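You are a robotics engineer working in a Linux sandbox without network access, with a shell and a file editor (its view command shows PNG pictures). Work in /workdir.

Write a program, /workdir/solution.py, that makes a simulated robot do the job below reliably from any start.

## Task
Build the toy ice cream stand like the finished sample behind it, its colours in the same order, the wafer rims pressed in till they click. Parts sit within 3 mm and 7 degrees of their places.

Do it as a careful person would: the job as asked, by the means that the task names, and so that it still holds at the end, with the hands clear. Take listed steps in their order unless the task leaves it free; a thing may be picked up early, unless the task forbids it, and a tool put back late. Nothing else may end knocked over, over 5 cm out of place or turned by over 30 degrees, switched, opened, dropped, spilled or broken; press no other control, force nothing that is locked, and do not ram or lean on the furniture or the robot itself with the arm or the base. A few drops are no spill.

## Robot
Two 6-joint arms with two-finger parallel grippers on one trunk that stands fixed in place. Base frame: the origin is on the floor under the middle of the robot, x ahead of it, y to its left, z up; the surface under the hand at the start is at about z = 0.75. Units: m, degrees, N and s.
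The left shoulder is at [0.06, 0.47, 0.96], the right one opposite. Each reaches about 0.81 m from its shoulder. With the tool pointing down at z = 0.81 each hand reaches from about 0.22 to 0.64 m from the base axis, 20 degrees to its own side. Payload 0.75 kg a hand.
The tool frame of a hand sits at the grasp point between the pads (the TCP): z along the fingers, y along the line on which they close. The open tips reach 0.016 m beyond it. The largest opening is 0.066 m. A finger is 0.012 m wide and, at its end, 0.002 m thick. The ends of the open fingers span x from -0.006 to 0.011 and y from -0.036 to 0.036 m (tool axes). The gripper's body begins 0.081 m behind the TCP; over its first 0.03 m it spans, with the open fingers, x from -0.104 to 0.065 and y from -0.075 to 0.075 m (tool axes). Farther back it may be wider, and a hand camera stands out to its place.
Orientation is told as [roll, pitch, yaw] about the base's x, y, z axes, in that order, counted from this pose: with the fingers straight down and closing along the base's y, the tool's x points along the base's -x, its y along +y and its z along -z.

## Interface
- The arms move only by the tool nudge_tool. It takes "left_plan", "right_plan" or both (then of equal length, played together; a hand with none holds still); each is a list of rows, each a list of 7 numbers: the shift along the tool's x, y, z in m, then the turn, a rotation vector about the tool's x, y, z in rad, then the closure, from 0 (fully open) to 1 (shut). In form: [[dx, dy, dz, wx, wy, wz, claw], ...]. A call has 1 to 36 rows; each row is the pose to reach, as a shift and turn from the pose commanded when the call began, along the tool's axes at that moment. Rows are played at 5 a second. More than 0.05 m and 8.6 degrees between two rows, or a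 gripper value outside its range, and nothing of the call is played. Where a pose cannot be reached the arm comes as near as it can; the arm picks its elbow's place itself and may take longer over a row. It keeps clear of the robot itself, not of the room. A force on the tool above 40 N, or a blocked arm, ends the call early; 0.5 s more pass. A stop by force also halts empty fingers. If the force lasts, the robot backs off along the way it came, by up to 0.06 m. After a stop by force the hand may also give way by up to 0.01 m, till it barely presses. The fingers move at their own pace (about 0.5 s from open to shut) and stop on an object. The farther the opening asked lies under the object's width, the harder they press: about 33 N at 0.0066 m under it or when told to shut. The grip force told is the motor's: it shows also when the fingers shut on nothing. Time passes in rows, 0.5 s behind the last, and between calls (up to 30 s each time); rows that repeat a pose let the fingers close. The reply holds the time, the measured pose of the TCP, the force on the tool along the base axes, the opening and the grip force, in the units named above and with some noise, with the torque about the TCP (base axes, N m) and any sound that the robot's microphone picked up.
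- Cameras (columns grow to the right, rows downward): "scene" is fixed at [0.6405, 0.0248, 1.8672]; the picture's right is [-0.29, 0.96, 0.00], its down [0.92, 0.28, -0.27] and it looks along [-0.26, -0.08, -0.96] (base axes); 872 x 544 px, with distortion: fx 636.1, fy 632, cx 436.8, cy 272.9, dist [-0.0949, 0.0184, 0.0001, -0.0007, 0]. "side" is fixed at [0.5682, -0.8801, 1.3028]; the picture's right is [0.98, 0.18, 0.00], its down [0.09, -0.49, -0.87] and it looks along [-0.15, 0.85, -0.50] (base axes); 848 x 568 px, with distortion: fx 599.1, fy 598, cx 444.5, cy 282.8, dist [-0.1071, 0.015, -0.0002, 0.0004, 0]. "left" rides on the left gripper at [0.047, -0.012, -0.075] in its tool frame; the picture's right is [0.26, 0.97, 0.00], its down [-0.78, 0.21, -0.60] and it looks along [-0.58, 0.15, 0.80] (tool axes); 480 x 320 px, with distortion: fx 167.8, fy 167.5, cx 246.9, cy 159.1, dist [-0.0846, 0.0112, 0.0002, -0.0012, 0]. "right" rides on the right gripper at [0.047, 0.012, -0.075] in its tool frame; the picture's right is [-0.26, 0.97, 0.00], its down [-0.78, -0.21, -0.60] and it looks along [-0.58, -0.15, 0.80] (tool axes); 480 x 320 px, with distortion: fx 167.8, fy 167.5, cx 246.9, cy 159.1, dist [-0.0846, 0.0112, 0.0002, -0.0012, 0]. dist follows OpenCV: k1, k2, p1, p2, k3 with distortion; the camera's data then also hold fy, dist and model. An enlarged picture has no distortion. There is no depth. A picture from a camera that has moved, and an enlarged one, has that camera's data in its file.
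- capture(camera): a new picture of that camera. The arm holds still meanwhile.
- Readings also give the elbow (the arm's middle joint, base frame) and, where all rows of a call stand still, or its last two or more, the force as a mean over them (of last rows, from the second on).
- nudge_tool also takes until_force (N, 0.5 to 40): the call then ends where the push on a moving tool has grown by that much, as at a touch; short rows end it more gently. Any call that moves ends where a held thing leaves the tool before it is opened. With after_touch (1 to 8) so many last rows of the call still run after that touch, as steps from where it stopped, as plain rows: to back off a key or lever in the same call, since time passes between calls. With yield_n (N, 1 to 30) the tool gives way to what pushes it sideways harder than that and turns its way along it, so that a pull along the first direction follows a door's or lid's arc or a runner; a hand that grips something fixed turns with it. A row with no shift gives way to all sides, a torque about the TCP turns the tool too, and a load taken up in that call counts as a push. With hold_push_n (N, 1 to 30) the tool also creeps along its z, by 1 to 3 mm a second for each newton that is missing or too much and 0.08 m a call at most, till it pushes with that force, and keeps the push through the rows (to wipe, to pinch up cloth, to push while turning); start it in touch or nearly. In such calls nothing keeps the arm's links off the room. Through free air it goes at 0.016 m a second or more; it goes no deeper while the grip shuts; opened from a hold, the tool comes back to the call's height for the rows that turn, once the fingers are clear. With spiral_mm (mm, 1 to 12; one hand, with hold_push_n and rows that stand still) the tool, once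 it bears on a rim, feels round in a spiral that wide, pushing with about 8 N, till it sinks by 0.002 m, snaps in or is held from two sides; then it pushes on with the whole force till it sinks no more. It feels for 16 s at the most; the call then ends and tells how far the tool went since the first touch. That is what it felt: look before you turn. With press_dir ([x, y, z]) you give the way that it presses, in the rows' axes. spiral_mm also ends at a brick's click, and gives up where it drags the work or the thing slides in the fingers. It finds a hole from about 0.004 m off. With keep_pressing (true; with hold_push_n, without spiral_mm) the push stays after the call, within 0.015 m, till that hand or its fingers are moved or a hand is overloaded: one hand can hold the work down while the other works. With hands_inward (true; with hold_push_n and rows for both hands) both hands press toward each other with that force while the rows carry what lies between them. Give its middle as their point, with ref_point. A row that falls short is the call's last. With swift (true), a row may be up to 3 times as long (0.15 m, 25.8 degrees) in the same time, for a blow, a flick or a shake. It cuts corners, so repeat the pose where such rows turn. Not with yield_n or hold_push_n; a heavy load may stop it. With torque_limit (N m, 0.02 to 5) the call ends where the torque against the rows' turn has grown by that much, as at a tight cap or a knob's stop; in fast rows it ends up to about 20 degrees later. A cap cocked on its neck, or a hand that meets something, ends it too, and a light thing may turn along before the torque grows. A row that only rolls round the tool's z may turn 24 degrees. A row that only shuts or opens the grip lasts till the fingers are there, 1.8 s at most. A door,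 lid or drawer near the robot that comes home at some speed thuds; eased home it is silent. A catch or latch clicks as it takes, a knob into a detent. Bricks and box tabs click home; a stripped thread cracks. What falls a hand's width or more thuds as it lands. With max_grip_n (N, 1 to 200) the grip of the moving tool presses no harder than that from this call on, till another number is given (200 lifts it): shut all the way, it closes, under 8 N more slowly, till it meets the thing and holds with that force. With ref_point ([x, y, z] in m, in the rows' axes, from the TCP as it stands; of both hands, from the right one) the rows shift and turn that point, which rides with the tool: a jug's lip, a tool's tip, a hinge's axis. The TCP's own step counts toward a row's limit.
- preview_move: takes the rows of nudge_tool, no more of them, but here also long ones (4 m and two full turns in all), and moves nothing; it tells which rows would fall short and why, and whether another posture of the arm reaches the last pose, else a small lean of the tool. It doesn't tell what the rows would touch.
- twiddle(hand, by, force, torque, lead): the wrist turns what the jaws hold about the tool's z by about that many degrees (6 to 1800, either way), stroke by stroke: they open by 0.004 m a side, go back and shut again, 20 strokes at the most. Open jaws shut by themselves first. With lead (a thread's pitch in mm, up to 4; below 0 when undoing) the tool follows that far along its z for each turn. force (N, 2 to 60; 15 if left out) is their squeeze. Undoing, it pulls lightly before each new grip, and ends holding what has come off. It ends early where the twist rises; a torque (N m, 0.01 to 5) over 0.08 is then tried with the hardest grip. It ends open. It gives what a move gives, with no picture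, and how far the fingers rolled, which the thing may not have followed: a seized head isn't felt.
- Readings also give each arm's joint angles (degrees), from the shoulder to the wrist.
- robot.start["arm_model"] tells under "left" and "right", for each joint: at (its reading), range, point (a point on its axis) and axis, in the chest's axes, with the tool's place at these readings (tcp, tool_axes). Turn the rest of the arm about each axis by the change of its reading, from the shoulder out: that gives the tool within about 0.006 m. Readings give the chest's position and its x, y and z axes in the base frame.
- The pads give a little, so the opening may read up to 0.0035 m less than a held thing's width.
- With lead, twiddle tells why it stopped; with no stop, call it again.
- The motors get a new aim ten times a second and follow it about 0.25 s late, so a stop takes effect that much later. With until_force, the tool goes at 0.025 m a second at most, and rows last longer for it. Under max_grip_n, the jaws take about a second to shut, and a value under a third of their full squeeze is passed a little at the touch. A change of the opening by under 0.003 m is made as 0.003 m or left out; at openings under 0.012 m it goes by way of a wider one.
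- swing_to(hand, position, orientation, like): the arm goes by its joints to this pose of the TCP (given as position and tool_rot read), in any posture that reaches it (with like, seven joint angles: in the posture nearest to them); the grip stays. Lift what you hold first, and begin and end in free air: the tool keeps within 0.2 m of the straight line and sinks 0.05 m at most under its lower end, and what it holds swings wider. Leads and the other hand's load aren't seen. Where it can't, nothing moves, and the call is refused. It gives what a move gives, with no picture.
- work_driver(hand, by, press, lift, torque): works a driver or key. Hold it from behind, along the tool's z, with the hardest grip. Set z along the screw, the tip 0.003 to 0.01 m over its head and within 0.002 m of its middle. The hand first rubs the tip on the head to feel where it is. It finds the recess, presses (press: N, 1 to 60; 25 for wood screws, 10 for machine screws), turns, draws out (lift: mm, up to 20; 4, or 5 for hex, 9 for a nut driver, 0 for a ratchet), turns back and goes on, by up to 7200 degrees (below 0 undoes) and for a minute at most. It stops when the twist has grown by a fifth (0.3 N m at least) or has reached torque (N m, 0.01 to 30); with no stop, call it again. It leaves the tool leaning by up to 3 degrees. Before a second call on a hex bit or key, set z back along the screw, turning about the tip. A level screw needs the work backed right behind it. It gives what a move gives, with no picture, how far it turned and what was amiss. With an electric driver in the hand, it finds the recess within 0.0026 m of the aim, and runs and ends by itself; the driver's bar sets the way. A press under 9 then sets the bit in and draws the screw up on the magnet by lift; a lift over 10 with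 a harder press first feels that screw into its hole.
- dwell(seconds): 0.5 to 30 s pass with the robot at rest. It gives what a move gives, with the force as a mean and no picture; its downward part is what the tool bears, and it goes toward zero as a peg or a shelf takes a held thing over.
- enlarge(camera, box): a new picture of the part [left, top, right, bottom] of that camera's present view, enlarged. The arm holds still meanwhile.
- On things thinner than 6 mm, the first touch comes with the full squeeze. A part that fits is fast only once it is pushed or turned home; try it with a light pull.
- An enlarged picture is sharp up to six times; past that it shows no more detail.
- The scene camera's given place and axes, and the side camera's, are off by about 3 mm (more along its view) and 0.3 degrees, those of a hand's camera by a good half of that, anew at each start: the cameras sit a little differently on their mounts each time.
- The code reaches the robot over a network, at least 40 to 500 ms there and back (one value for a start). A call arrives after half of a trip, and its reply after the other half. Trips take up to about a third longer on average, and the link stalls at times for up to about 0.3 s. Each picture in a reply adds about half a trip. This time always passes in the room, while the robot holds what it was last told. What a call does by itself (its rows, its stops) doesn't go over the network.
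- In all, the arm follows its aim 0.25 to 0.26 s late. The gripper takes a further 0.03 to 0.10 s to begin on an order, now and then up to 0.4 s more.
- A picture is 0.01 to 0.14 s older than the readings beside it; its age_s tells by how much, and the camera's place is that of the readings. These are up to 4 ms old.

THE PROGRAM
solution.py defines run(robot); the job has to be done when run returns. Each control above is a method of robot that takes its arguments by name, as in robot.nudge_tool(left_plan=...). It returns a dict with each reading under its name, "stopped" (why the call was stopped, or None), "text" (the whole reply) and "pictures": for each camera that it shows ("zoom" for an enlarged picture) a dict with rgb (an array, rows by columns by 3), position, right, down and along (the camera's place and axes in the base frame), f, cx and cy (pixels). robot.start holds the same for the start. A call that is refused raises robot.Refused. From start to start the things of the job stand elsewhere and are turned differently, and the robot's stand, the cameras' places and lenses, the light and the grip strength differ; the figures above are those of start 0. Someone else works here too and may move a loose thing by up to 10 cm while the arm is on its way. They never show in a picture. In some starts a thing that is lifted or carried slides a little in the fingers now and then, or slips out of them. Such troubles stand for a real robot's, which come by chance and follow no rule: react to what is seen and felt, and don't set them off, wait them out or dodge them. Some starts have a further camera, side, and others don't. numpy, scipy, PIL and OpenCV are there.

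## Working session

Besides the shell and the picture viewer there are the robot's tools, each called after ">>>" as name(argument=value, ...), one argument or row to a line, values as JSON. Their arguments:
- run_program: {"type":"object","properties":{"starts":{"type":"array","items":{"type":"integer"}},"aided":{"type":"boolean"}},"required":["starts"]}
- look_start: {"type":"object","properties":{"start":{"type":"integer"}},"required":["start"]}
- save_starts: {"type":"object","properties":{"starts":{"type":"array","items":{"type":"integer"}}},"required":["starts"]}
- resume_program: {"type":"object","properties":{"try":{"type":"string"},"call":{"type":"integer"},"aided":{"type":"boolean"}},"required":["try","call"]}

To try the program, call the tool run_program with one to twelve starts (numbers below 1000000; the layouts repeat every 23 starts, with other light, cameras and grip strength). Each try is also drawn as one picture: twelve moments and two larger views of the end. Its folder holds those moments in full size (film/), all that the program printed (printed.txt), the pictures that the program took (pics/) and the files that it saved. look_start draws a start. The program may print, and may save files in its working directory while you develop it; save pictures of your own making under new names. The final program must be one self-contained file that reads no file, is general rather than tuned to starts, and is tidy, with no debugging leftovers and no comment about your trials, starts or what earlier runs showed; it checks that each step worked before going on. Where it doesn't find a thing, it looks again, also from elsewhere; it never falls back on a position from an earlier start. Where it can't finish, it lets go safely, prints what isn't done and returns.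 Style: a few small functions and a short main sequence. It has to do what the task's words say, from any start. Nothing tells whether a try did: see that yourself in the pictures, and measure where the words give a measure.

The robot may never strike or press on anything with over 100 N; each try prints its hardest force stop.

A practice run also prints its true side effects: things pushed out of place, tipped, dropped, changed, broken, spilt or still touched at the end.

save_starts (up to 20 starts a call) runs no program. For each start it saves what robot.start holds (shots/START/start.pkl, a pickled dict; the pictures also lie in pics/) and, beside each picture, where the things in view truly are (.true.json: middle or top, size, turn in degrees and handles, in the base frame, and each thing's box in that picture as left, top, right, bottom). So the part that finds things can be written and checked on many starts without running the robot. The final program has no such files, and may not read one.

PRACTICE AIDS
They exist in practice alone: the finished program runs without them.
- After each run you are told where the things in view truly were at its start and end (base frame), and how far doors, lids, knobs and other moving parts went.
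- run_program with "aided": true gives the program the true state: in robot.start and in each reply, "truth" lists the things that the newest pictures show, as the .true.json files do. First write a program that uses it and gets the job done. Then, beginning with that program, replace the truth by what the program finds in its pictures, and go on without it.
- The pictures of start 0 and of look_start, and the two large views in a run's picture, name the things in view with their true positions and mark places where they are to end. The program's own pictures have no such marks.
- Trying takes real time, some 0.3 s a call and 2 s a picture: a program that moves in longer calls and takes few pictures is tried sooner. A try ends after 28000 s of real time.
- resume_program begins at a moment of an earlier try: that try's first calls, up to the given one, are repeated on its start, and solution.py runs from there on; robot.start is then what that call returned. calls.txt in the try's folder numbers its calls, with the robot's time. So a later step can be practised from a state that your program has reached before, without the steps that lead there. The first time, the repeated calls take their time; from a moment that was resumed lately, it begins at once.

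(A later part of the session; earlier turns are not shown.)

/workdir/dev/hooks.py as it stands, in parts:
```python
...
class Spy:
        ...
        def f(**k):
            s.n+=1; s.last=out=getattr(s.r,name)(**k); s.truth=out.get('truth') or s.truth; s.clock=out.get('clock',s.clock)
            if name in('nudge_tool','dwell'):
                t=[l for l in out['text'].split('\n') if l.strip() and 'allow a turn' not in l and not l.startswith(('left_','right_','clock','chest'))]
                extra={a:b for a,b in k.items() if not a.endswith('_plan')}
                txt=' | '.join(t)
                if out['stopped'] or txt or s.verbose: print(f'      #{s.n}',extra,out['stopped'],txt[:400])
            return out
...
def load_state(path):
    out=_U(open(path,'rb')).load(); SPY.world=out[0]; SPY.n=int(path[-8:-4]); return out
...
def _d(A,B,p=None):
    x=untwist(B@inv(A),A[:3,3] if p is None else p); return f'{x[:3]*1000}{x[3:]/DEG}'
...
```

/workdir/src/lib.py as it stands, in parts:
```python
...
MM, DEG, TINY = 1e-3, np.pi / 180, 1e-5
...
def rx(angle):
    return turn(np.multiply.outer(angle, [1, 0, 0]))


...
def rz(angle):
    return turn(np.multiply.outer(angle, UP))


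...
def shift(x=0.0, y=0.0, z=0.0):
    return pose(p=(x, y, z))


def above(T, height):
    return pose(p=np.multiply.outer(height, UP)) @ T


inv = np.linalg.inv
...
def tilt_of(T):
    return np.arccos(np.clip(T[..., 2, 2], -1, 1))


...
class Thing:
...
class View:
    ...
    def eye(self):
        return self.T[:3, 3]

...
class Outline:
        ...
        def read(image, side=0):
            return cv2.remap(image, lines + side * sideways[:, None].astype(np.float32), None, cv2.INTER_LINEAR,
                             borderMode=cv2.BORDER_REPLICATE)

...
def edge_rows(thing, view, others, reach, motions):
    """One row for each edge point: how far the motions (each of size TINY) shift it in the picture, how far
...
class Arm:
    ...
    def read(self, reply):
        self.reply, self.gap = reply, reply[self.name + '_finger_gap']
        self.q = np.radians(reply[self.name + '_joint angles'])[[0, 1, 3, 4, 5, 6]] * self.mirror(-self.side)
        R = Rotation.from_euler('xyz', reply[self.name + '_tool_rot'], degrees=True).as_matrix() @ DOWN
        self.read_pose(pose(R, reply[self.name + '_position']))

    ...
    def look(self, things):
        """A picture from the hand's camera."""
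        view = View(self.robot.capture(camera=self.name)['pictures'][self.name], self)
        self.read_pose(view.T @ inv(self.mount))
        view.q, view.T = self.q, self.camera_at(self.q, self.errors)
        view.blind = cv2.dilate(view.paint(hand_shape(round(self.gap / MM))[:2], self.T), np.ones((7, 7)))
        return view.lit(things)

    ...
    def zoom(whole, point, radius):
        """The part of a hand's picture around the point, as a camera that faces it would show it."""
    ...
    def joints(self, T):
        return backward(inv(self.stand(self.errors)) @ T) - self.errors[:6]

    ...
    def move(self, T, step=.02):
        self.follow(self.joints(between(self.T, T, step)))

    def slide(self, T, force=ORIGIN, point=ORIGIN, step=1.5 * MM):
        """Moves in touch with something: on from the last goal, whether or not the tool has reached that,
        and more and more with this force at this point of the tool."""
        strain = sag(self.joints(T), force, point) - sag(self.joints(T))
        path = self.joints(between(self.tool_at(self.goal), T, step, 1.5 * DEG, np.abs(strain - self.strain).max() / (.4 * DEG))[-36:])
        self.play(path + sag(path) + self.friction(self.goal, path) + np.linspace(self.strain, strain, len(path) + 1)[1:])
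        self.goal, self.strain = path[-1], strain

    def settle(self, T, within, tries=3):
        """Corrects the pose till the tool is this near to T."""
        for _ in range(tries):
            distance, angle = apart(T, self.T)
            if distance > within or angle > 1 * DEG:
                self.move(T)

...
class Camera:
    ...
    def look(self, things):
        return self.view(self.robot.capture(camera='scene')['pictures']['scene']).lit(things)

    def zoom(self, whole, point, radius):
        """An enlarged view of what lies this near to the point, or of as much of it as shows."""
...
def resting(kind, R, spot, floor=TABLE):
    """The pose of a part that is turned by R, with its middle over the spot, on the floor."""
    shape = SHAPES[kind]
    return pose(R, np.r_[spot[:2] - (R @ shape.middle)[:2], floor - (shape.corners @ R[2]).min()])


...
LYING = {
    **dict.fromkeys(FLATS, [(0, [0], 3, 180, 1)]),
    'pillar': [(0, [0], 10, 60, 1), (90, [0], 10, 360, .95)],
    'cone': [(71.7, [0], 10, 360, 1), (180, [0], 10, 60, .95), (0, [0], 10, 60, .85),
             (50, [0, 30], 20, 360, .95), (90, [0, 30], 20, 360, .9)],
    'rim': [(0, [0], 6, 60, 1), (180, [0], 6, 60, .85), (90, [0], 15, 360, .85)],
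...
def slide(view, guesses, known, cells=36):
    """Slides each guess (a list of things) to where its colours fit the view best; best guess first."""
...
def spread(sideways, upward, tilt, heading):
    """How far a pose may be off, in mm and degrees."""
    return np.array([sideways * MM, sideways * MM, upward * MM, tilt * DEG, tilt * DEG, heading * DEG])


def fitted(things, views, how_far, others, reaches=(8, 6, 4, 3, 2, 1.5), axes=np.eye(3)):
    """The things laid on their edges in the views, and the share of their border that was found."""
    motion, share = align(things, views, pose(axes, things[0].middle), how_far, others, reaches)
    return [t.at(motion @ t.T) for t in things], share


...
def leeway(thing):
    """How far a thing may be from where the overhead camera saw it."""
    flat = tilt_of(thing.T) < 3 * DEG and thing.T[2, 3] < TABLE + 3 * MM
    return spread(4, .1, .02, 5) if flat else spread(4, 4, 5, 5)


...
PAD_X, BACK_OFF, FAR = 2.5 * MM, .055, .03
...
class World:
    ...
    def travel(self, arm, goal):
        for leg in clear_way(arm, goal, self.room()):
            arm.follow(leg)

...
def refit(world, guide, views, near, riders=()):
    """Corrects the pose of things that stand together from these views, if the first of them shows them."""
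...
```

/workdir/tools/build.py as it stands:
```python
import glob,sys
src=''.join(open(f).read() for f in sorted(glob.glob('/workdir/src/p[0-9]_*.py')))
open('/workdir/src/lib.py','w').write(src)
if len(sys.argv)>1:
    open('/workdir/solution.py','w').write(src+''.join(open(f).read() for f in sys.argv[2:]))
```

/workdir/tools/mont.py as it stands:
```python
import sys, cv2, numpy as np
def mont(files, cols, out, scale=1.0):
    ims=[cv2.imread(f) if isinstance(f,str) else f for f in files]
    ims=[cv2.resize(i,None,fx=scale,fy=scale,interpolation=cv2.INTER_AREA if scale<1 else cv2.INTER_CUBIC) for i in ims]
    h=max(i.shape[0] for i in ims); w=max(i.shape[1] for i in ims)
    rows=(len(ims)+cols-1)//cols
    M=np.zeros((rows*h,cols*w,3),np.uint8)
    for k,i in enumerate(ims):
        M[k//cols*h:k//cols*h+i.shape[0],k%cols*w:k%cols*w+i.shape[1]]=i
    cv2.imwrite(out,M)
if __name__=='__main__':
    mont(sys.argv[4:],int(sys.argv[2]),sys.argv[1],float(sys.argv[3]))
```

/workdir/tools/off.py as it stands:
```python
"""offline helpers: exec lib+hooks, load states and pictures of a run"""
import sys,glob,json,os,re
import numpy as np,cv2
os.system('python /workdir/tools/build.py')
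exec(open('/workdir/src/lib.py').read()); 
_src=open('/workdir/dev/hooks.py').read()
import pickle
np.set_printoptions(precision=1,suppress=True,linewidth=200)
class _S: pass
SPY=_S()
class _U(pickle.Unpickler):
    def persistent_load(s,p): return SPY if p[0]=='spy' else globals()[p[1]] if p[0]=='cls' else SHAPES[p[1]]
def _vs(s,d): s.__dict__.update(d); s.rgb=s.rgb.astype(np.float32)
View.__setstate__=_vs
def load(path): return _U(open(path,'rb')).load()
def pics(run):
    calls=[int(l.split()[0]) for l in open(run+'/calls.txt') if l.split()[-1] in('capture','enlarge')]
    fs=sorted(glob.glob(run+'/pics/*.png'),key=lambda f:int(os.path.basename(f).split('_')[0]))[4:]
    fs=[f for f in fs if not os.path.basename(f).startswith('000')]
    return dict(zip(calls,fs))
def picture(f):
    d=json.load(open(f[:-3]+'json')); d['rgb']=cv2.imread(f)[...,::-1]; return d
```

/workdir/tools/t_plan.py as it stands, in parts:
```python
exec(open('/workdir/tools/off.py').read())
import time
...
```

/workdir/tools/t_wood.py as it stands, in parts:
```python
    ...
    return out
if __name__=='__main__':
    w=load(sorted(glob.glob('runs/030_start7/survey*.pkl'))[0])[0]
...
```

```bash
cd /workdir && cat dev/x4.py; sed -n '1,3p;200,208p' runs/031_start7/calls.txt | cut -c1-200; grep -h "shut" runs/031_start*/log.txt | awk '{printf "%s ", $3}'; echo; grep -h -A3 "PICK cone" runs/030_start7/log.txt | grep PICK | cut -c1-140 | head -20
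```

```text
def experiment(robot):
    world=World(robot); world.begin()
    for width in (41,30,36,18):
        if width==18:
            GRIPS['cone'].append((18,34,30,20,(5,),0)); grips_of.cache_clear()
        world.survey()
        opts=[]
        for thing in [t for t in world.loose if t.kind=='cone']:
            room=world.room(thing)
            for arm in world.arms:
                for g in grips_of('cone'):
                    if round(g.width*1000)==width:
                        T=thing.T@sides_of('cone')@g.G; c,i=cheapest(arm,T,'cone',g.opening,room)
                        if c<np.inf: opts.append((c,thing,arm,g,T[i]))
        if not opts: print('none for',width); continue
        c,thing,arm,g,T=min(opts,key=lambda o:o[0]); print('COST',c)
        home=Place(None,thing.T.copy())
        try:
            pick(world,thing,arm,g,T)
            for k in range(2):
                arm.read(robot.dwell(seconds=10)); in_hand(world,arm)
            arm.move(arm.T@pose(rz(20*DEG))); arm.move(arm.T@pose(rz(-20*DEG))); in_hand(world,arm)
            lower(arm,home.T); 
        except Failed as e: print('Trying',e)
        let_go(arm)
1 3.1 s nudge_tool
2 5.8 s nudge_tool
3 6.1 s capture
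200 372.5 s capture
201 374.1 s nudge_tool
202 374.4 s capture
203 376.5 s nudge_tool
204 377.5 s nudge_tool
205 379.5 s nudge_tool
206 381.7 s nudge_tool
207 383.3 s nudge_tool
208 385.5 s nudge_tool
22.8 22.8 55.2 42.9 24.8 51.7 51.4 50.2 49.8 49.8 49.8 45.6 45.4 45.2 23.0 22.8 55.2 46.0 50.4 50.8 51.2 49.8 49.8 49.8 49.8 45.6 45.4 45.6 50.0 22.9 22.9 55.3 31.1 36.2 29.7 49.9 50.8 50.2 49.9 49.9 49.9 45.5 45.4 45.5 45.7 45.7 22.9 22.9 55.1 49.6 50.0 50.3 50.0 50.0 50.0 50.0 45.1 45.5 45.5 45.1 45.1 
#86 t=124 cpu=69 PICK cone brown [428.8 175.3 777.2] tilt 72 left usual [ 0 69 30  0 10 70] w 54.0 tool 2 q [-36.1  31.5  97.6  -2.3  47.9  
#209 t=380 cpu=93 PICK cone brown [199.8 182.4 785.2] tilt 180 left usual [   0   45   30    0    7 -140] w 41.6 tool 40 q [-50.7  36.7 102.
#239 t=436 cpu=101 PICK cone brown [595.3  46.4 760.8] tilt 71 left usual [   0   45   30    0    7 -110] w 41.6 tool 39 q [-35.4  61.   53.
#256 t=474 cpu=107 PICK cone brown [595.   46.5 761.6] tilt 71 left usual [   0   45   30    0    7 -110] w 41.6 tool 39 q [-35.1  61.1  52.
#278 t=508 cpu=114 PICK cone brown [606.   38.2 762.2] tilt 71 left usual [   0   45   30    0    7 -110] w 41.6 tool 39 q [-35.9  64.2  46.
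#296 t=547 cpu=120 PICK cone brown [606.4  38.3 761.7] tilt 72 left usual [   0   45   30    0    7 -110] w 41.6 tool 38 q [-35.5  64.8  45.
#316 t=579 cpu=127 PICK cone brown [605.8  30.  761.6] tilt 71 left usual [   0   45   30    0    7 -110] w 41.6 tool 39 q [-36.   66.4  41.
#334 t=619 cpu=132 PICK cone brown [606.1  30.4 761.9] tilt 72 left usual [   0   45   30    0    7 -110] w 41.6 tool 38 q [-35.5  67.1  40.
#357 t=655 cpu=145 PICK cone brown [607.   25.  761.8] tilt 72 left IMPROV [   0.    42.    29.7   -1.     9.9 -115.2] w 39.0 tool 44 q [-35
#380 t=702 cpu=151 PICK cone brown [603.7  27.3 762.3] tilt 72 left usual [   0   45   30    0    7 -110] w 41.6 tool 38 q [-36.1  66.6  41.
#406 t=745 cpu=167 PICK cone brown [606.2  25.2 761.6] tilt 72 left IMPROV [   0.    37.4   30.    -1.7    7.8 -111.3] w 35.5 tool 40 q [-35
#425 t=793 cpu=172 PICK cone brown [606.4  25.5 761.9] tilt 72 left usual [   0   45   30    0    7 -120] w 41.6 tool 48 q [-34.2  64.3  51.
#444 t=829 cpu=176 PICK cone brown [607.4  18.9 763.1] tilt 74 left usual [   0   45   30    0    7 -120] w 41.6 tool 46 q [-35.4  65.6  46.
#461 t=862 cpu=192 PICK cone brown [607.6  11.  762.1] tilt 72 left IMPROV [   0.    38.9  -27.6   -5.4    6.2 -113.4] w 36.5 tool 42 q [-37
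#487 t=911 cpu=209 PICK cone brown [604.5  -2.8 761.8] tilt 72 right IMPROV [  0.   68.   13.8 -10.6   2.  -66.4] w 49.5 tool 38 q [37.3 64.
#507 t=958 cpu=218 PICK cone brown [603.9 -12.8 761.5] tilt 72 right IMPROV [ 0.  69.  -7.1 -6.9  6.2 51.9] w 49.2 tool 32 q [ 37.1  63.6  4
#548 t=1032 cpu=224 PICK cone brown [ 448.6 -322.7  764.9] tilt 74 right usual [  0  69  30   0  10 -40] w 54.0 tool 34 q [10.5 52.7 67.4 15
#580 t=1090 cpu=227 PICK cone brown [604.1 400.3 761.9] tilt 71 left usual [  0  69  30   0  10 -30] w 54.0 tool 41 q [ 11.   56.6  63.3 -44
#608 t=1140 cpu=230 PICK cone brown [289.3  90.5 760.7] tilt 72 left usual [  0  69  30   0  10 -30] w 54.0 tool 42 q [ -43.1   26.7  130.2 
```

```bash
cd /workdir && sed -n '/^#623/,/^#698/p' runs/031_start7/log.txt | cut -c1-170 | grep -v TRUE | head -60; sed -n '/^#205/,/^#235/p' runs/031_start8/log.txt | cut -c1-170 | grep -v TRUE
```

```text
#623 t=1140 cpu=163 PICK scoop pink [288.3 149.5 777.4] tilt 1 left usual [ 0 26  0  0  7  0] w 48.0 tool 1 q [ -54.2   25.6  110.2   -3.1   43.6 -143.5]
   #627 refit scoop [-0.3 -0.2  0. ][-0.  -0.   0.5] share 0.58   ERR[0.2 0.1 2.6] -160.7 - !!
   #629 refit scoop [-0.3 -0.6 -0. ][-0.   0.   0.4] share 0.46   ERR[-0.1 -0.5  2.6] -160.7 - !!
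   #632 shut 45.7
   #634 in_hand gap 45.7/48.0 [ 1.2 -0.   2.4][ -0.1 -16.9   0.8] share 0.64 FAR ERR[ 0.  -1.7 -0. ] -145.1 - !!
#634 PUT base [459.5 166.1 840.2]
   #639 in_hand gap 45.5/48.0 [-0.5  0.5 -1.3][ 0.  -0.1  0. ] share 0.51  ERR[-0.4 -0.9  1.4] -146.9 - !!
   #639 refit deck [-0.2  0.5 -0. ][-0.   0.   0.5] share 0.90   ERR[-0.2  0.4  0.7] 0.0 -0.1
   #639 lower q [ -31.    24.8   85.   -17.8   61.2 -114.9] tool 17
      #640 at [ 1.  -0.8 20.9][-0.3 -0.2  0.1] F [ 1.7 -0.8  2.2]
      #641 at [-0.5  0.9 19.7][0.3 0.1 0.1] F [-1.5  1.5 -1.4]
      #642 at [ 1.3  0.1 20. ][ 0.1 -0.4  0.2] F [-1.4 -0.3  0.2]
      #643 at [-1.2  0.8 20.3][ 0.4  0.3 -0.2] F [-5.4  2.6 -1.2]
      #644 at [-0.6  0.1 20.5][ 0.2  0.1 -0.3] F [ 2.  -1.2 -0.3]
      #645 at [ 4.7 -3.2 13.2][-1.2 -1.3  0.2] F [-2.6  4.  15.3]
   #646 in_hand gap 45.5/48.0 [ 0.1 -0.2 -0.2][ 0.   0.1 -0. ] share 0.50  ERR[-0.2 -1.   1.2] -144.3 - !!
   #646 refit deck [ 2.2 -2.3 -0. ][-0.   0.  -0.2] share 0.69   ERR[ 0.  -0.9  0.7] -2.0 0.7
   sits_at False [ 1.3 -0.3 13.1][-1.2 -1.1  0.4]
   #653 in_hand gap 45.4/48.0 [ 0.5 -0.4  1.4][-0.1 -0.2  0. ] share 0.60  ERR[ 1.  -0.  -0.2] -145.6 - !!
   #653 refit deck [-2.   0.7 -0. ][ 0.   0.  -0.1] share 0.68   ERR[ 0.  -0.2  0.7] 0.0 0.6
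   #653 lower q [-42.2  23.1  87.8  11.6  55.9 131. ] tool 17
      #654 at [ 2.4  0.6 19.6][-0.  -0.4 -0.2] F [ 0.9 -0.9  3. ]
      #655 at [-1.6  1.1 18.9][ 0.4  0.3 -0.1] F [-2.9  3.2 -1.5]
      #656 at [ 0.2 -0.9 19.6][-0.1 -0.2  0.1] F [0.  0.1 1.6]
      #657 at [ 5.7 -1.4 11.6][-0.6 -1.6 -0.1] F [-2.6  3.  14.8]
   #658 in_hand gap 45.4/48.0 [-0.5  0.2 -0.8][-0.   0.1  0. ] share 0.48  ERR[-0.  -0.4  0. ] -143.6 - !!
   #658 refit deck [ 4.3 -0.7 -0. ][0.  0.  0.5] share 0.49   ERR[ 1.3 -0.9  0.7] -3.0 1.1
   sits_at False [ 0.  -1.3 11.9][-0.6 -1.3 -0.7]
   #664 in_hand gap 45.4/48.0 [ 0.6 -0.3  0.7][-0.1  0.1  0. ] share 0.65  ERR[-0.7 -1.  -0.1] -145.7 - !!
   #664 refit deck [-4.9  1.1 -0. ][-0.   0.  -0.4] share 0.82   ERR[-0.6  0.2  0.7] 0.0 0.7
   #664 lower q [ -31.    25.3   84.2  -17.9   61.  -116. ] tool 17
      #665 at [ 2.2 -0.5 21.5][-0.3 -0.1  0.4] F [ 1.4 -0.6  2.7]
      #666 at [-0.   0.4 19.5][ 0.1 -0.   0.1] F [ 5.5 -2.4 -1. ]
      #667 at [ 4.7 -2.  11.3][-1.1 -1.1  0.4] F [ 1.4  1.1 14.5]
   #668 in_hand gap 45.4/48.0 [-0.5  0.5 -1.3][ 0.1 -0.  -0. ] share 0.58  ERR[-0.7 -1.   0.6] -143.6 - !!
   #668 refit deck [ 2.4 -1.5 -0. ][-0.   0.  -0.2] share 0.68   ERR[ 0.7 -0.2  0.6] -2.0 0.6
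   sits_at False [ 1.   1.  12.5][-1.  -1.   0.6]
   #675 in_hand gap 45.4/48.0 [ 0.4 -0.4  1.6][ 0.  -0.2 -0.1] share 0.60  ERR[ 0.8 -0.  -0.9] -145.5 - !!
   #675 refit deck [-1.9  0.7 -0. ][ 0.  0. -0.] share 0.65   ERR[-0.1 -0.5  0.6] 0.0 0.5
   #675 lower q [-42.2  23.1  88.1  11.9  55.9 130.9] tool 17
      #676 at [ 1.1 -0.5 19. ][-0.2 -0.1 -0. ] F [ 0.8 -0.5  1.7]
      #677 at [ 0.5  1.1 18.2][ 0.2  0.  -0. ] F [ 5.  -2.5 -0.1]
      #678 at [ 0.4  0.9 17.3][ 0.2  0.  -0. ] F [ 2.9 -2.6 -1.2]
      #679 at [ 6.1 -1.1 11.4][-0.7 -1.5 -0.4] F [-0.3  1.8 13.7]
   #680 in_hand gap 45.4/48.0 [-0.5  0.2 -1. ][ 0.1  0.2 -0. ] share 0.52  ERR[-0.  -0.6  0.3] -143.5 - !!
   #680 refit deck [ 4.5 -1.2 -0. ][-0.   0.   0.6] share 0.50   ERR[ 1.4 -0.7  0.6] -2.9 1.1
   sits_at False [-0.1 -0.6 12.2][-0.7 -1.4 -0.9]
Trying again: the scoop does not go in
   #686 lower q [-29.1  12.6 126.1 -27.9  38.6 -84.9] tool 17
      #687 at [-1.3  0.7 17.7][-0.1  0.2  0.5] F [-1.9  0.3  0.9]
      #688 at [-0.5  0.7 18. ][0.3 0.2 0.1] F [-3.9  3.2  0.8]
      #689 at [-0.8  0.2 -0.9][-0.  -0.   0.3] F [0.6 0.2 3.6]
      shows scoop 1.00
      shows scoop 0.93
      shows rim 0.96
   #698 survey new: [('scoop', [325.0, 274.0, 774.0], 110)] missing []
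#698 t=1292 cpu=177 PICK scoop pink [325.  274.3 773.9] tilt 110 left usual [ 0 26  0  0  7 60] w 48.5 tool 50 q [ -54.8   41.5   99.2   27.4   81.3 -151.6]
#205 t=359 cpu=49 PICK cone brown [400.  304.  761.2] tilt 72 left usual [  0  69  30   0  10 -50] w 54.0 tool 22 q [-36.4  40.   89.3  16.5  71.1  27.5]
   #210 refit cone [ 0.1  0.1 -0.6][-0.1  0.2 -0.1] share 1.00   ERR[ 0.   0.3 -1.3] -0.3 -
   #212 refit cone [-0.   0.   0.2][ 0.1 -0.  -0. ] share 1.00   ERR[ 0.   0.3 -1.1] -0.2 -
   #216 shut 50.0
   #218 in_hand gap 50.0/54.0 [0.3 0.3 0.4][-0.2 -0.8 -0.2] share 1.00  ERR[ 1.1  0.2 -2.3] 0.6 - !!
#218 PUT base [573.1 240.6 775.8]
   #222 in_hand gap 50.0/54.0 [-0.  -0.1  0.1][-0.3  0.2 -0.3] share 0.91  ERR[ 1.3 -2.  -0.1] -0.7 -0.9
   #222 refit deck [ 0.8 -0.7  0. ][-0.   0.   0.4] share 0.88   ERR[ 0.  -0.7 -0.1] 0.0 0.4
   #222 lower q [-12.2  29.9  88.5 -57.5  46.7  90.7] tool 50
      #223 at [ 0.7  1.6 22.5][-0.1 -0.3  0.2] F [ 1.  -0.6  3. ]
      #224 at [ 0.3  0.8 23.4][-0.1 -0.2 -0.4] F [-5.8  1.2  0.9]
      #225 at [0.4 0.  1.1][-0.2  0.   0.2] F [-1.5 -1.6  4.9]
   #226 in_hand gap 50.0/54.0 [ 0.2  0.1 -0.2][ 0.4 -0.   0.4] share 0.90  ERR[ 1.4 -2.   0.3] 0.1 -1.1
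   #226 refit deck [-0.   2.3  0. ][ 0.  -0.   0.1] share 0.43   ERR[-0.  -0.4 -0.1] 0.0 -0.6
   sits_at True [ 1.1 -1.5  0.6][-0.1 -0.1 -0.5]
   #232 refit cone [ 2.2 -7.4 -2.7][-0.1 -0.9 -0. ] share 0.80 FAR  ERR[ 3.  -6.3 -2.5] 1.0 -0.1 !!
   #232 refit deck [-0.4 -2.5 -0. ][-0.   0.  -0.3] share 0.74   ERR[ 0.6  0.2 -0.1] 0.0 0.2
   sits_at False [ 4.1  5.6 -2.1][ -1.1  -0.4 119.7]
Trying again: the cone does not sit in its place
      shows deck 0.72
   #235 survey new: [('cone', [573.0, 240.0, 811.0], 1)] missing []
#235 t=406 cpu=54 PICK cone brown [330.9 221.2 761.2] tilt 72 left usual [ 0 69 30  0 10 30] w 54.0 tool 42 q [ -29.7   20.4  148.1 -140.1   34.1  168.7]
```

```bash
cd /workdir && sed -n '/^#539/,/^#559/p' runs/031_start7/log.txt | cut -c1-170 | grep -v TRUE | head -30; cat tools/dm.py; python tools/dm.py 031_start7 3 0.5 0557_refit_scoop 0556_refit_scoop 0627_refit 0629_refit 0634_hand 0639_hand; ls runs/031_start7/d05[45]*
```

```text
#539 PUT None [290.5 151.3 750. ]
   #543 in_hand gap 45.5/48.0 [ 1.1  0.1 -0.8][ 0.1 -0.1  0. ] share 0.59  ERR[0.5 0.9 1.9] -162.6 - !!
   #543 lower q [ 66.7  55.1  53.2  15.   45.7 145.6] tool 30
      #544 at [-0.9 -0.7 16.5][-0.3  0.3 -0. ] F [-1.6 -1.6  1.9]
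      #545 at [ 0.5 -0.8 15.2][-0.3 -0.1  0. ] F [ 2.7  6.7 -2.5]
      #546 at [ 0.  -0.9 15.2][-0.3 -0.  -0. ] F [ 2.9  7.6 -1.8]
      #547 at [-0.4 -1.  15.5][-0.2  0.1 -0. ] F [-0.8 -0.5 -2.6]
      #548 at [-1.1 -1.8 15.2][-0.5  0.3  0.1] F [-1.6 -4.6 -0.9]
      #549 at [-0.   0.1  1.8][ 0.2 -0.  -0. ] F [-2.1 -4.6  5.8]
   #550 in_hand gap 45.5/48.0 [-0.1  0.   0.8][-0.  0.  0.] share 0.59  ERR[0.5 1.  1.8] -162.8 - !!
   sits_at True [-1.1 -0.6  0.8][ 0.2  0.1 -0.1]
   #557 refit scoop [-1.5 -0.6  0.8][0.2 1.1 0.3] share 0.51   ERR[0.5 0.3 2.6] -160.7 - !!
      shows rim 0.96
      shows rim 0.97
      shows rim 0.96
   #559 survey new: [] missing []
#559 t=1029 cpu=153 PICK scoop green [ 336.5 -338.9  775.8] tilt 0 right usual [  0  26   0   0   7 -40] w 48.0 tool 40 q [ 51.8  22.6 134.6 -62.7  47.4 146.2]
import sys,glob,cv2; sys.path[:0]=['/workdir/tools']
from mont import mont
# dm.py RUNDIR cols scale pattern...
d=glob.glob('/workdir/runs/'+sys.argv[1]+'*')[0]
fs=[f for p in sys.argv[4:] for f in sorted(glob.glob(d+'/**/d'+p+'*.jpg',recursive=True))]
print([f.split('/')[-1][1:-4] for f in fs]); mont(fs,int(sys.argv[2]),'/workdir/v/a.png',float(sys.argv[3]))
['0557_refit_scoop', '0627_refit_scoop', '0629_refit_scoop', '0634_hand_scoop', '0639_hand_scoop']
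runs/031_start7/d0543_hand_scoop.jpg
runs/031_start7/d0550_hand_scoop.jpg
runs/031_start7/d0557_refit_scoop.jpg
runs/031_start7/d0559_survey.jpg
```

```bash
cd /workdir && for k in scoop cone rim pillar deck; do echo $k refit; grep -h "refit $k" runs/03[01]_*/log.txt | grep -o "share [0-9.]*" | awk '{print $2}' | sort -n | tr '\n' ' ' | cut -c1-700; echo; done
```

```text
scoop refit
0.00 0.41 0.44 0.46 0.51 0.54 0.55 0.58 0.62 0.62 0.63 0.68 0.69 0.71 0.71 0.73 0.75 0.77 0.78 0.78 0.78 0.79 0.79 0.81 0.81 0.84 0.84 0.84 0.84 0.84 0.85 0.85 0.85 0.85 0.86 0.86 0.86 0.87 0.87 0.87 0.87 0.88 0.88 0.88 0.88 0.89 0.89 0.89 0.89 0.89 0.89 0.89 0.89 0.90 0.91 0.91 0.91 0.91 0.91 0.91 0.92 0.92 0.92 0.92 0.93 0.93 0.93 0.94 0.94 0.94 0.94 0.95 0.95 0.95 0.95 0.96 0.96 0.96 0.96 0.96 0.96 0.96 0.96 0.99 

cone refit
0.00 0.19 0.32 0.49 0.53 0.56 0.59 0.62 0.65 0.67 0.68 0.69 0.70 0.70 0.70 0.70 0.72 0.72 0.73 0.73 0.74 0.74 0.76 0.76 0.77 0.77 0.78 0.79 0.80 0.80 0.80 0.80 0.81 0.81 0.81 0.81 0.81 0.82 0.82 0.82 0.82 0.83 0.83 0.83 0.83 0.84 0.84 0.84 0.85 0.86 0.88 0.88 0.89 0.90 0.90 0.91 0.91 0.91 0.93 0.93 0.93 0.93 0.94 0.94 0.94 0.95 0.95 0.95 0.95 0.95 0.95 0.95 0.96 0.96 0.96 0.96 0.96 0.96 0.97 0.97 0.97 0.97 0.97 0.97 0.97 0.98 0.98 0.98 0.98 0.98 0.98 0.98 0.98 0.98 0.98 0.98 0.98 0.98 0.99 0.99 0.99 0.99 0.99 1.00 1.00 1.00 1.00 1.00 1.00 1.00 1.00 1.00 1.00 1.00 1.00 1.00 1.00 1.00 1.00 1.00 1.00 1.00 1.00 1.00 1.00 1.00 1.00 1.00 1.00 1.00 1.00 1.00 

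rim refit
0.00 0.67 0.68 0.71 0.72 0.72 0.73 0.73 0.78 0.79 0.82 0.85 0.85 0.86 0.86 0.86 0.87 0.88 0.88 0.88 0.88 0.89 0.89 0.90 0.90 0.90 0.92 0.94 0.94 0.95 0.95 0.95 0.95 0.95 0.96 0.96 0.96 0.97 0.97 0.97 0.97 0.97 0.97 0.99 0.99 0.99 0.99 0.99 0.99 0.99 0.99 0.99 0.99 0.99 0.99 0.99 0.99 0.99 1.00 1.00 1.00 1.00 1.00 1.00 1.00 1.00 1.00 1.00 

pillar refit
0.24 0.42 0.60 0.76 0.83 0.85 0.86 0.89 0.89 0.89 0.89 0.89 0.90 0.91 0.92 0.92 0.92 0.94 0.95 0.96 0.96 0.97 0.97 0.99 0.99 0.99 1.00 1.00 1.00 1.00 1.00 1.00 1.00 1.00 1.00 1.00 1.00 1.00 1.00 1.00 1.00 1.00 1.00 1.00 1.00 1.00 

deck refit
0.39 0.43 0.47 0.49 0.49 0.49 0.49 0.50 0.51 0.55 0.56 0.57 0.58 0.58 0.59 0.59 0.60 0.60 0.60 0.60 0.60 0.61 0.62 0.63 0.65 0.65 0.65 0.66 0.66 0.67 0.68 0.68 0.68 0.68 0.68 0.69 0.69 0.69 0.69 0.69 0.69 0.69 0.69 0.70 0.70 0.70 0.71 0.71 0.71 0.71 0.72 0.72 0.72 0.73 0.73 0.73 0.73 0.74 0.74 0.74 0.74 0.74 0.74 0.74 0.75 0.75 0.75 0.76 0.76 0.76 0.76 0.76 0.76 0.76 0.77 0.77 0.77 0.77 0.77 0.77 0.77 0.77 0.77 0.78 0.78 0.78 0.79 0.79 0.79 0.79 0.79 0.79 0.80 0.80 0.80 0.81 0.81 0.81 0.81 0.81 0.81 0.82 0.82 0.82 0.82 0.82 0.82 0.83 0.83 0.83 0.83 0.83 0.83 0.83 0.84 0.84 0.84 0.84 0.84 0.84 0.84 0.84 0.85 0.85 0.85 0.85 0.85 0.85 0.85 0.85 0.86 0.86 0.86 0.86 0.86 0.87 0.87 0.87 0.87 0.87 
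```

```bash
cd /workdir && sed -n '/^#517/,/^#539/p' runs/031_start7/log.txt | cut -c1-220; ls runs/031_start7/d051* runs/031_start7/d052* runs/031_start7/d053*; cat runs/031_start7/printed.txt | head -20; python tools/dm.py 031_start7 2 0.8 0517_survey 0522 0528_survey 0534
```

```text
#517 t=948 cpu=140 PICK scoop pink [ 356.5 -232.4  775.8] tilt 0 right usual [ 0 26  0  0  7  0] w 48.0 tool 0 q [ 39.8  24.5 113.7  -1.9  42.3 -76.4]
      #521 {} None heard: thud
   #522 refit scoop [-0. -0. -0.][ 0. -0.  0.] share 0.00  BAD ERR[ 19.7 106.4   0. ] 0.0 - !!
Trying again: the scoop is not where it was
      shows rim 0.96
      shows rim 0.97
      shows rim 0.96
   #528 survey new: [('scoop', [205.0, -191.0, 776.0], 0)] missing []
      TRUE base [0.456, 0.097, 0.758] -91.0 de(-0,1,73;1,0) pi(-107,0,44;0,0) pi(108,1,44;1,0) co(68,1,61;1,0) co(-68,-0,61;1,0) co(-0,1,61;1,0) ri(-68,-0,96;0,0) ri(-0,1,96;1,0) ri(68,1,96;1,0)
#528 t=973 cpu=149 PICK scoop pink [ 204.9 -191.3  775.8] tilt 0 right usual [ 0 26  0  0  7 30] w 48.0 tool 30 q [ 50.4  29.5 112.4  20.   63.6  25.6]
   #532 refit scoop [0.  0.6 0. ][-0.  -0.   0.7] share 0.62   ERR[-1.9 -0.8  1. ] -163.0 - !!
   #534 refit scoop [0.4 0.5 0. ][-0.  -0.   3.2] share 0.55   ERR[-1.5 -0.3  1. ] -163.0 - !!
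   #537 shut 45.5
   #539 in_hand gap 45.5/48.0 [-1.1 -0.1 -1.5][-0.  -0.  -0.1] share 0.64  ERR[-0.7  0.7  1. ] -162.4 - !!
#539 PUT None [290.5 151.3 750. ]
runs/031_start7/d0517_survey.jpg
runs/031_start7/d0522_refit_scoop.jpg
runs/031_start7/d0528_survey.jpg
runs/031_start7/d0532_refit_scoop.jpg
runs/031_start7/d0534_refit_scoop.jpg
runs/031_start7/d0539_hand_scoop.jpg
Trying again: the left arm was stopped: stopped in row 5 (left hand): the held thing left the tool; the commanded pose is now the measured one
Trying again: the cone does not sit in the fingers as it should
Trying again: the cone is not where it was
Trying again: the scoop is not where it was
Trying again: the scoop does not go in
The stand is built.
END calls 728 clock 1351.5 cpu 181
['0517_survey', '0522_refit_scoop', '0528_survey', '0534_refit_scoop']
```

View /workdir/v/a.png

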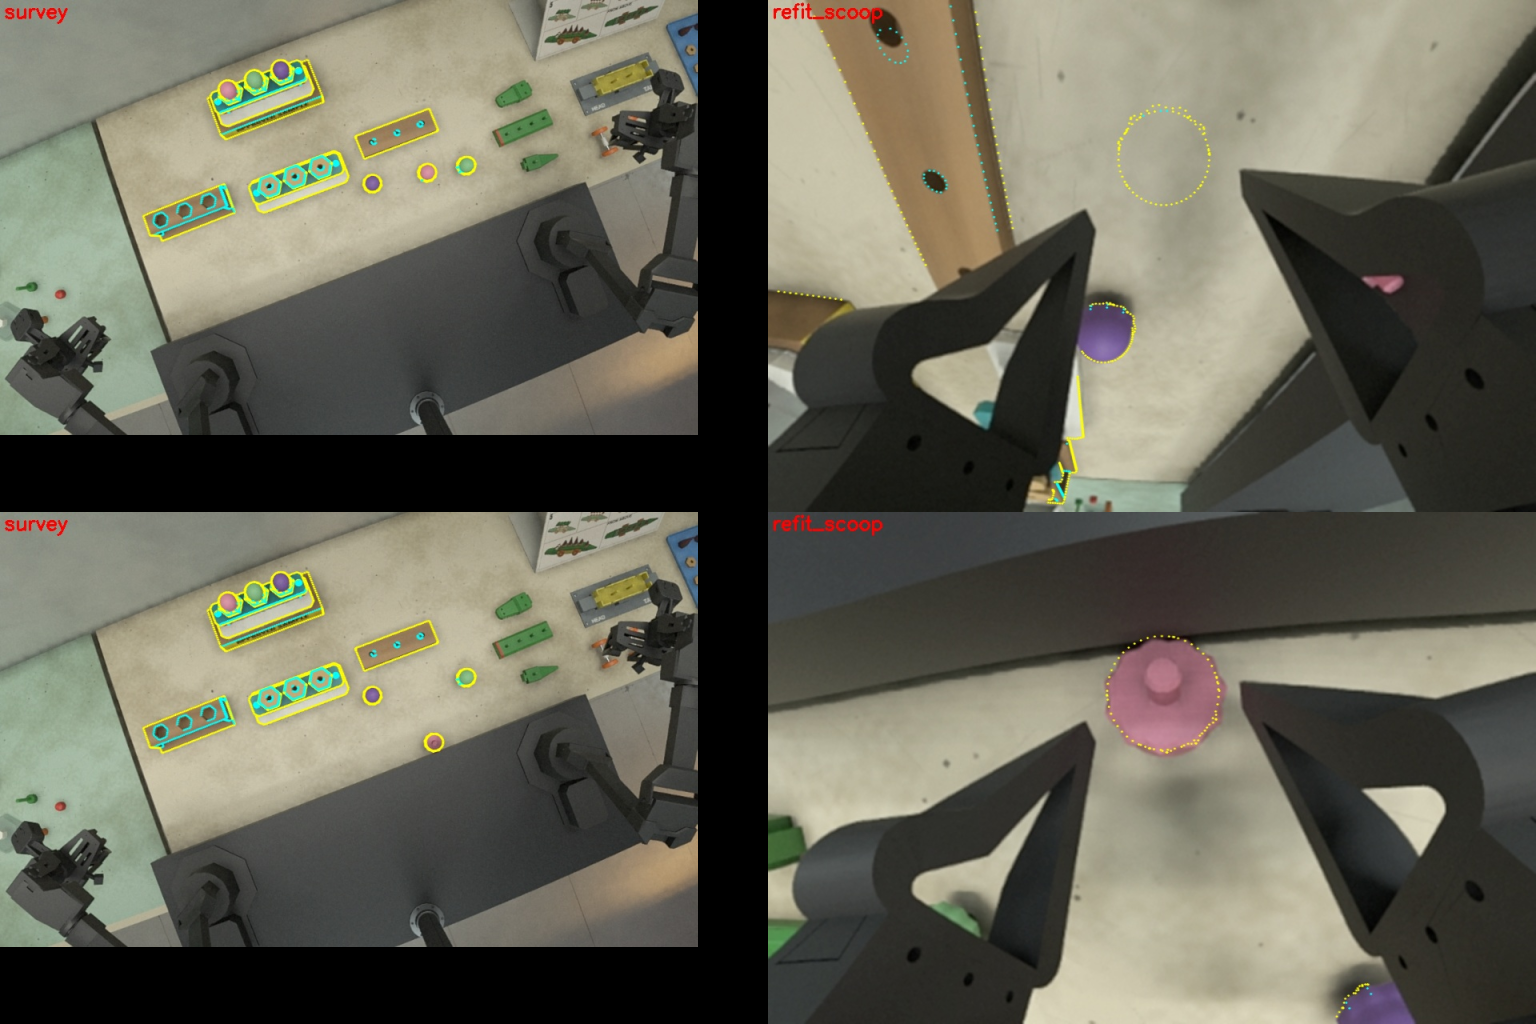

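```bash
cd /workdir && cat > tools/t_scoop.py <<'EOF'
exec(open('/workdir/tools/off.py').read())
import time
LYING['scoop']=[(0, [0], 5, 33, 1), (38, [0, 11, 22], 15, 360, .85), (116, [0, 11, 22], 15, 360, .75),(140,[0,11,22],30,360,.75),(165,[0,11,22],45,360,.75)]
def allshare(t,views,others):
    rows=np.vstack([edge_rows(t,v,[t]+list(others),1.5,np.eye(4)[None]) for v in views])
    ok=(np.abs(rows[:,-4])<1.2)*rows[:,-1]
    b=rows[:,-2]>0
    return ok[b].mean(),ok[~b].sum(),(~b).sum()
def one(f):
    things,views,near,far,others,axes,true,what=load(f)
    if what!='refit' or len(views)<3: return None
    t=things[0]; t0=time.time(); out=f'{f.split("/")[-2]} {f[-14:-10]} true {true and true[1]} was {tilt_of(t.T)/DEG:.0f}:'
    for tilt,rolls,step,end,odds in LYING['scoop']:
        g=[[Thing('scoop',resting('scoop',rz(h*DEG)@rx(tilt*DEG)@rz(r*DEG),t.middle),t.colour)] for r in rolls for h in range(0,end,step)]
        v=views[0].camera.zoom(views[0],t.middle,.06)
        best=max((fitted(x,views,spread(4,1.5,8 if tilt else .05,10),others,(5,3,2,1.5)) for x in slide(v,g,others)[:3]),key=lambda r:r[1])
        out+=' | %.0f %.2f %d/%d'%(tilt_of(best[0][0].T)/DEG,*allshare(best[0][0],views,others))
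    return out+' %.0fs'%(time.time()-t0)
if __name__=='__main__':
    from multiprocessing import Pool
    cv2.setNumThreads(1)
    for x in Pool(2).imap(one,sorted(glob.glob('/workdir/runs/03[01]_*/case*_scoop.pkl'))):
        if x: print(x,flush=True)
EOF
export OMP_NUM_THREADS=1 OPENBLAS_NUM_THREADS=1; time python tools/t_scoop.py
```

```text
030_start11 0498 true 0 was 0: | 0 0.74 14/25 | 39 0.48 2/80 | 121 0.42 9/171 | 139 0.43 5/163 | 157 0.32 5/171 2s
030_start11 0530 true 0 was 0: | 0 0.85 1/7 | 18 0.73 2/10 | 125 0.60 14/171 | 141 0.57 7/179 | 169 0.59 31/237 2s
030_start11 0560 true 0 was 0: | 0 0.85 6/18 | 32 0.70 3/22 | 123 0.48 12/215 | 139 0.58 22/249 | 156 0.50 9/237 2s
030_start20 0472 true 0 was 0: | 0 0.79 4/9 | 22 0.65 0/7 | 125 0.59 11/172 | 138 0.61 31/223 | 167 0.60 42/249 2s
030_start20 0500 true 0 was 0: | 0 0.77 0/19 | 28 0.59 2/6 | 121 0.55 8/176 | 139 0.54 8/213 | 158 0.61 9/225 2s
030_start20 0528 true 0 was 0: | 0 0.91 8/24 | 22 0.68 3/20 | 122 0.40 16/202 | 141 0.49 9/172 | 165 0.40 18/183 2s
030_start20 0557 true 0 was 1: | 0 0.65 0/0 | 21 0.58 1/5 | 124 0.52 13/172 | 137 0.52 20/181 | 166 0.46 57/250 2s
030_start20 0587 true 0 was 0: | 0 0.80 0/0 | 22 0.56 3/10 | 122 0.53 20/162 | 142 0.55 19/200 | 171 0.55 54/240 2s
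030_start7 0789 true 0 was 0: | 0 0.66 0/18 | 28 0.63 1/8 | 122 0.48 4/166 | 139 0.49 8/191 | 160 0.50 10/203 2s
030_start7 0816 true 0 was 0: | 0 0.72 5/24 | 27 0.49 5/23 | 114 0.33 3/139 | 139 0.36 5/183 | 164 0.37 10/179 2s
030_start7 0845 true 0 was 0: | 0 0.72 3/12 | 35 0.61 3/25 | 126 0.52 15/216 | 140 0.58 26/248 | 165 0.50 14/203 2s
030_start7 0873 true 0 was 2: | 0 0.68 0/12 | 28 0.60 0/9 | 117 0.54 12/161 | 137 0.55 20/192 | 165 0.53 29/244 2s
031_start0 0477 true 0 was 0: | 0 0.74 10/10 | 26 0.53 3/26 | 112 0.51 3/71 | 138 0.44 26/173 | 162 0.41 15/185 2s
031_start0 0515 true 0 was 0: | 0 0.84 8/28 | 28 0.58 3/25 | 119 0.44 24/215 | 143 0.45 27/223 | 159 0.44 14/192 2s
031_start0 0549 true 0 was 0: | 0 0.88 2/7 | 26 0.73 3/10 | 124 0.54 16/167 | 136 0.56 15/182 | 170 0.54 48/248 2s
031_start2 0515 true 0 was 0: | 0 0.81 0/7 | 21 0.72 0/7 | 119 0.56 20/152 | 138 0.58 24/217 | 167 0.63 49/232 2s
031_start2 0545 true 0 was 0: | 0 0.86 1/19 | 34 0.57 0/26 | 125 0.41 18/206 | 140 0.45 10/228 | 158 0.45 5/163 2s
031_start2 0576 true 0 was 0: | 0 0.91 5/31 | 29 0.67 1/23 | 112 0.68 3/195 | 140 0.56 23/216 | 164 0.55 17/251 2s
031_start7 0534 true 163 was 0: | 0 0.50 0/0 | 32 0.57 12/36 | 128 0.55 34/196 | 141 0.66 42/243 | 165 0.72 150/242 2s
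031_start7 0566 true 0 was 0: | 0 0.01 0/11 | 38 0.00 0/9 | 116 0.00 0/73 | 140 nan 0/0 | 165 0.00 0/72 1s
031_start7 0598 true 0 was 0: | 0 0.68 0/0 | 21 0.63 1/6 | 128 0.56 7/173 | 136 0.58 11/187 | 163 0.68 26/236 2s
031_start7 0629 true 162 was 1: | 0 0.44 5/20 | 35 0.60 1/16 | 118 0.60 28/179 | 139 0.60 35/229 | 164 0.88 132/241 2s
031_start7 0705 true 97 was 109: | 0 0.28 0/20 | 38 0.27 0/52 | 124 0.35 24/194 | 131 0.32 10/73 | 151 0.31 28/211 2s
031_start8 0458 true 0 was 0: | 0 0.86 8/26 | 26 0.59 7/32 | 116 0.43 18/228 | 136 0.51 12/216 | 160 0.43 8/188 2s
031_start8 0492 true 0 was 0: | 0 0.90 5/32 | 33 0.62 2/19 | 120 0.55 4/191 | 133 0.56 6/230 | 161 0.49 11/229 2s
031_start8 0524 true 0 was 0: | 0 0.68 8/14 | 21 0.56 0/23 | 116 0.37 10/182 | 143 0.35 13/209 | 165 0.39 15/203 2s
031_start8 0556 true 0 was 0: | 0 0.84 3/12 | 33 0.68 5/26 | 118 0.46 12/208 | 145 0.49 15/244 | 162 0.43 11/210 2s
031_start8 0587 true 0 was 1: | 0 0.82 0/0 | 20 0.73 3/8 | 128 0.57 12/178 | 141 0.53 9/194 | 172 0.72 37/244 2s/workdir/tools/t_scoop.py:8: RuntimeWarning: Mean of empty slice.
  return ok[b].mean(),ok[~b].sum(),(~b).sum()
numpy/_core/_methods.py:144: RuntimeWarning: invalid value encountered in scalar divide
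  ret = ret.dtype.type(ret / rcount)

real	0m28.725s
user	0m53.299s
sys	0m1.534s
```

```bash
cd /workdir && grep -h -A7 "PICK cone" runs/031_start[02]/log.txt | grep -E "PICK|shut|in_hand" | cut -c1-150 | head -24; sed -n '/^#559/,/^#590/p' runs/031_start7/log.txt | head -5 | cut -c1-150
cat > dev/x5.py <<'EOF'
def experiment(robot):
    world,thing,arm,grip,T=load_state('/workdir/runs/031_start7/pick0195.pkl')
    G=inv(thing.T)@T; views=[]
    arm.grip(grip.opening*MM); world.travel(arm,arm.joints(T@shift(z=-BACK_OFF)))
    for force in (5,10,20,200,5,10):
        views=[]
        for distance in (BACK_OFF,.024):
            arm.settle(thing.T@G@shift(z=-distance),3*MM); views.insert(0,arm.look(world.things())); refit(world,[thing],views,leeway(thing))
        arm.move(thing.T@G@shift(z=-3*MM),.005); arm.settle(thing.T@G,1.5*MM,tries=5); A=arm.T
        arm.grip(0,max_grip_n=force); print('A force',force,'gap %.1f'%(arm.gap*1000),_d(A,arm.T),arm.reply['left_grip_force'])
        arm.read(robot.dwell(seconds=3)); print('A  dwell gap %.1f'%(arm.gap*1000),_d(A,arm.T),arm.reply['left_grip_force'])
        try:
            arm.move(above(arm.T,.012),.004); print('A  lift gap %.1f'%(arm.gap*1000),_d(A,arm.T))
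            arm.read(robot.dwell(seconds=3)); print('A  dwell gap %.1f'%(arm.gap*1000),_d(A,arm.T))
            arm.move(A,.004)
        except Failed as e: print('A ',e)
        arm.grip(grip.opening*MM); arm.move(arm.T@shift(z=-BACK_OFF),.008)
EOF
python tools/build.py x dev/hooks.py dev/x5.py
```

```text
#171 t=276 cpu=64 PICK cone brown [418.2 386.4 761.6] tilt 71 left IMPROV [  0.   66.5   1.   14.6   8.2 -67.5] w 46.2 tool 23 q [ -1.6  19.5 130.4 -4
   #180 shut 42.9
   #182 in_hand gap 42.9/46.2 [-1.3  0.   1.3][2.2 0.3 1.6] share 0.97  ERR[ 0.8  0.1 -1.3] 0.1 -
   #187 in_hand gap 42.9/46.2 [-0.2  0.1  0.5][ 0.   0.3 -0.1] share 1.00  ERR[-0.6  0.4 -1.2] 1.0 -
#202 t=344 cpu=77 PICK cone brown [318.8 332.8 761.9] tilt 72 left usual [ 0 25 30  0  5 70] w 25.7 tool 2 q [ -26.7   16.6  133.8    3.3   31.6 -129.
   #211 shut 24.8
   #213 in_hand gap 24.8/25.7 [-0.2  0.4  0.2][-0.1  0.  -0. ] share 0.93  ERR[ 0.  -0.1 -1.3] 0.4 -
   #215 in_hand gap 24.8/25.7 [-0.   0.1  0.1][ 0.2  0.  -0.1] share 0.97  ERR[-0.5  0.1 -1.3] -0.4 -
#226 t=390 cpu=83 PICK cone brown [457.  171.2 761.3] tilt 72 left usual [ 0 69 30  0 10 30] w 54.0 tool 42 q [ -46.6   30.   121.1  113.5   22.7 -136
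   #237 shut 51.7
   #239 in_hand gap 51.6/54.0 [-1.9  0.4  1.1][0.5 1.  0.1] share 0.81  ERR[ 1.5  0.1 -0.7] -1.4 -
   #244 in_hand gap 51.6/54.0 [ 0.1 -0.3  0.3][-0.2 -0.6 -0.3] share 1.00  ERR[ 0.5 -0.8 -1.1] -0.2 -0.3
#258 t=447 cpu=86 PICK cone brown [329.3 -97.2 761.4] tilt 72 left usual [  0  69  30   0  10 -40] w 54.0 tool 32 q [ -58.    46.3   80.   -32.3   30.
   #270 shut 51.4
   #272 in_hand gap 51.4/54.0 [1.1 0.7 1.1][-0.2  0.8 -0.4] share 1.00  ERR[-0.9  0.5 -1.1] 0.3 -
   #277 in_hand gap 51.4/54.0 [-0.   0.1  0.3][ 0.2 -0.1  0.1] share 0.81  ERR[-0.2 -1.6 -0.9] -0.9 -1.3
#288 t=497 cpu=88 PICK cone brown [290.6 146.2 760.6] tilt 72 right usual [  0  69  30   0  10 -40] w 54.0 tool 32 q [ 63.3  51.7  68.9  26.5  35.2 13
   #303 shut 50.2
   #305 in_hand gap 50.2/54.0 [ 0.7 -0.6  0.5][-0.3  0.2  0. ] share 1.00  ERR[-0.2 -0.4 -1.7] 0.5 -
   #309 in_hand gap 50.2/54.0 [ 0.2 -0.  -0.1][0.1 0.  0.1] share 0.89  ERR[-0.7  1.8 -0.4] -0.6 -0.0
#189 t=303 cpu=59 PICK cone brown [518.5 182.5 761.6] tilt 72 left IMPROV [  0.   61.3  12.9   0.   10.  -71.3] w 50.2 tool 16 q [ -33.    39.5   88.6
   #201 shut 46.0
   #203 in_hand gap 46.0/50.2 [-0.   1.   0.6][-2.7  0.5 -0.4] share 1.00  ERR[-0.1  1.2 -1.1] 1.1 -
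   #205 in_hand gap 45.8/50.2 [-0.1  0.   0.3][ 1.8 -0.1  0.7] share 1.00  ERR[-0.3 -0.6 -1.4] 0.9 -
#559 t=1029 cpu=153 PICK scoop green [ 336.5 -338.9  775.8] tilt 0 right usual [  0  26   0   0   7 -40] w 48.0 tool 40 q [ 51.8  22.6 134.6 -62.7  47
   #564 refit scoop [-0.2  0.1  0. ][0.  0.  0.1] share 0.92   ERR[-0.5  0.1  0. ] 0.0 -
   #566 refit scoop [0.6 0.4 0.1][0.  0.  1.3] share 0.85   ERR[0.1 0.5 0.1] 0.0 -
   #569 shut 45.4
   #571 in_hand gap 45.4/48.0 [-0.6  0.4  0.8][0.1 0.2 0.2] share 0.97  ERR[0.2 1.5 0.2] -0.3 -
```

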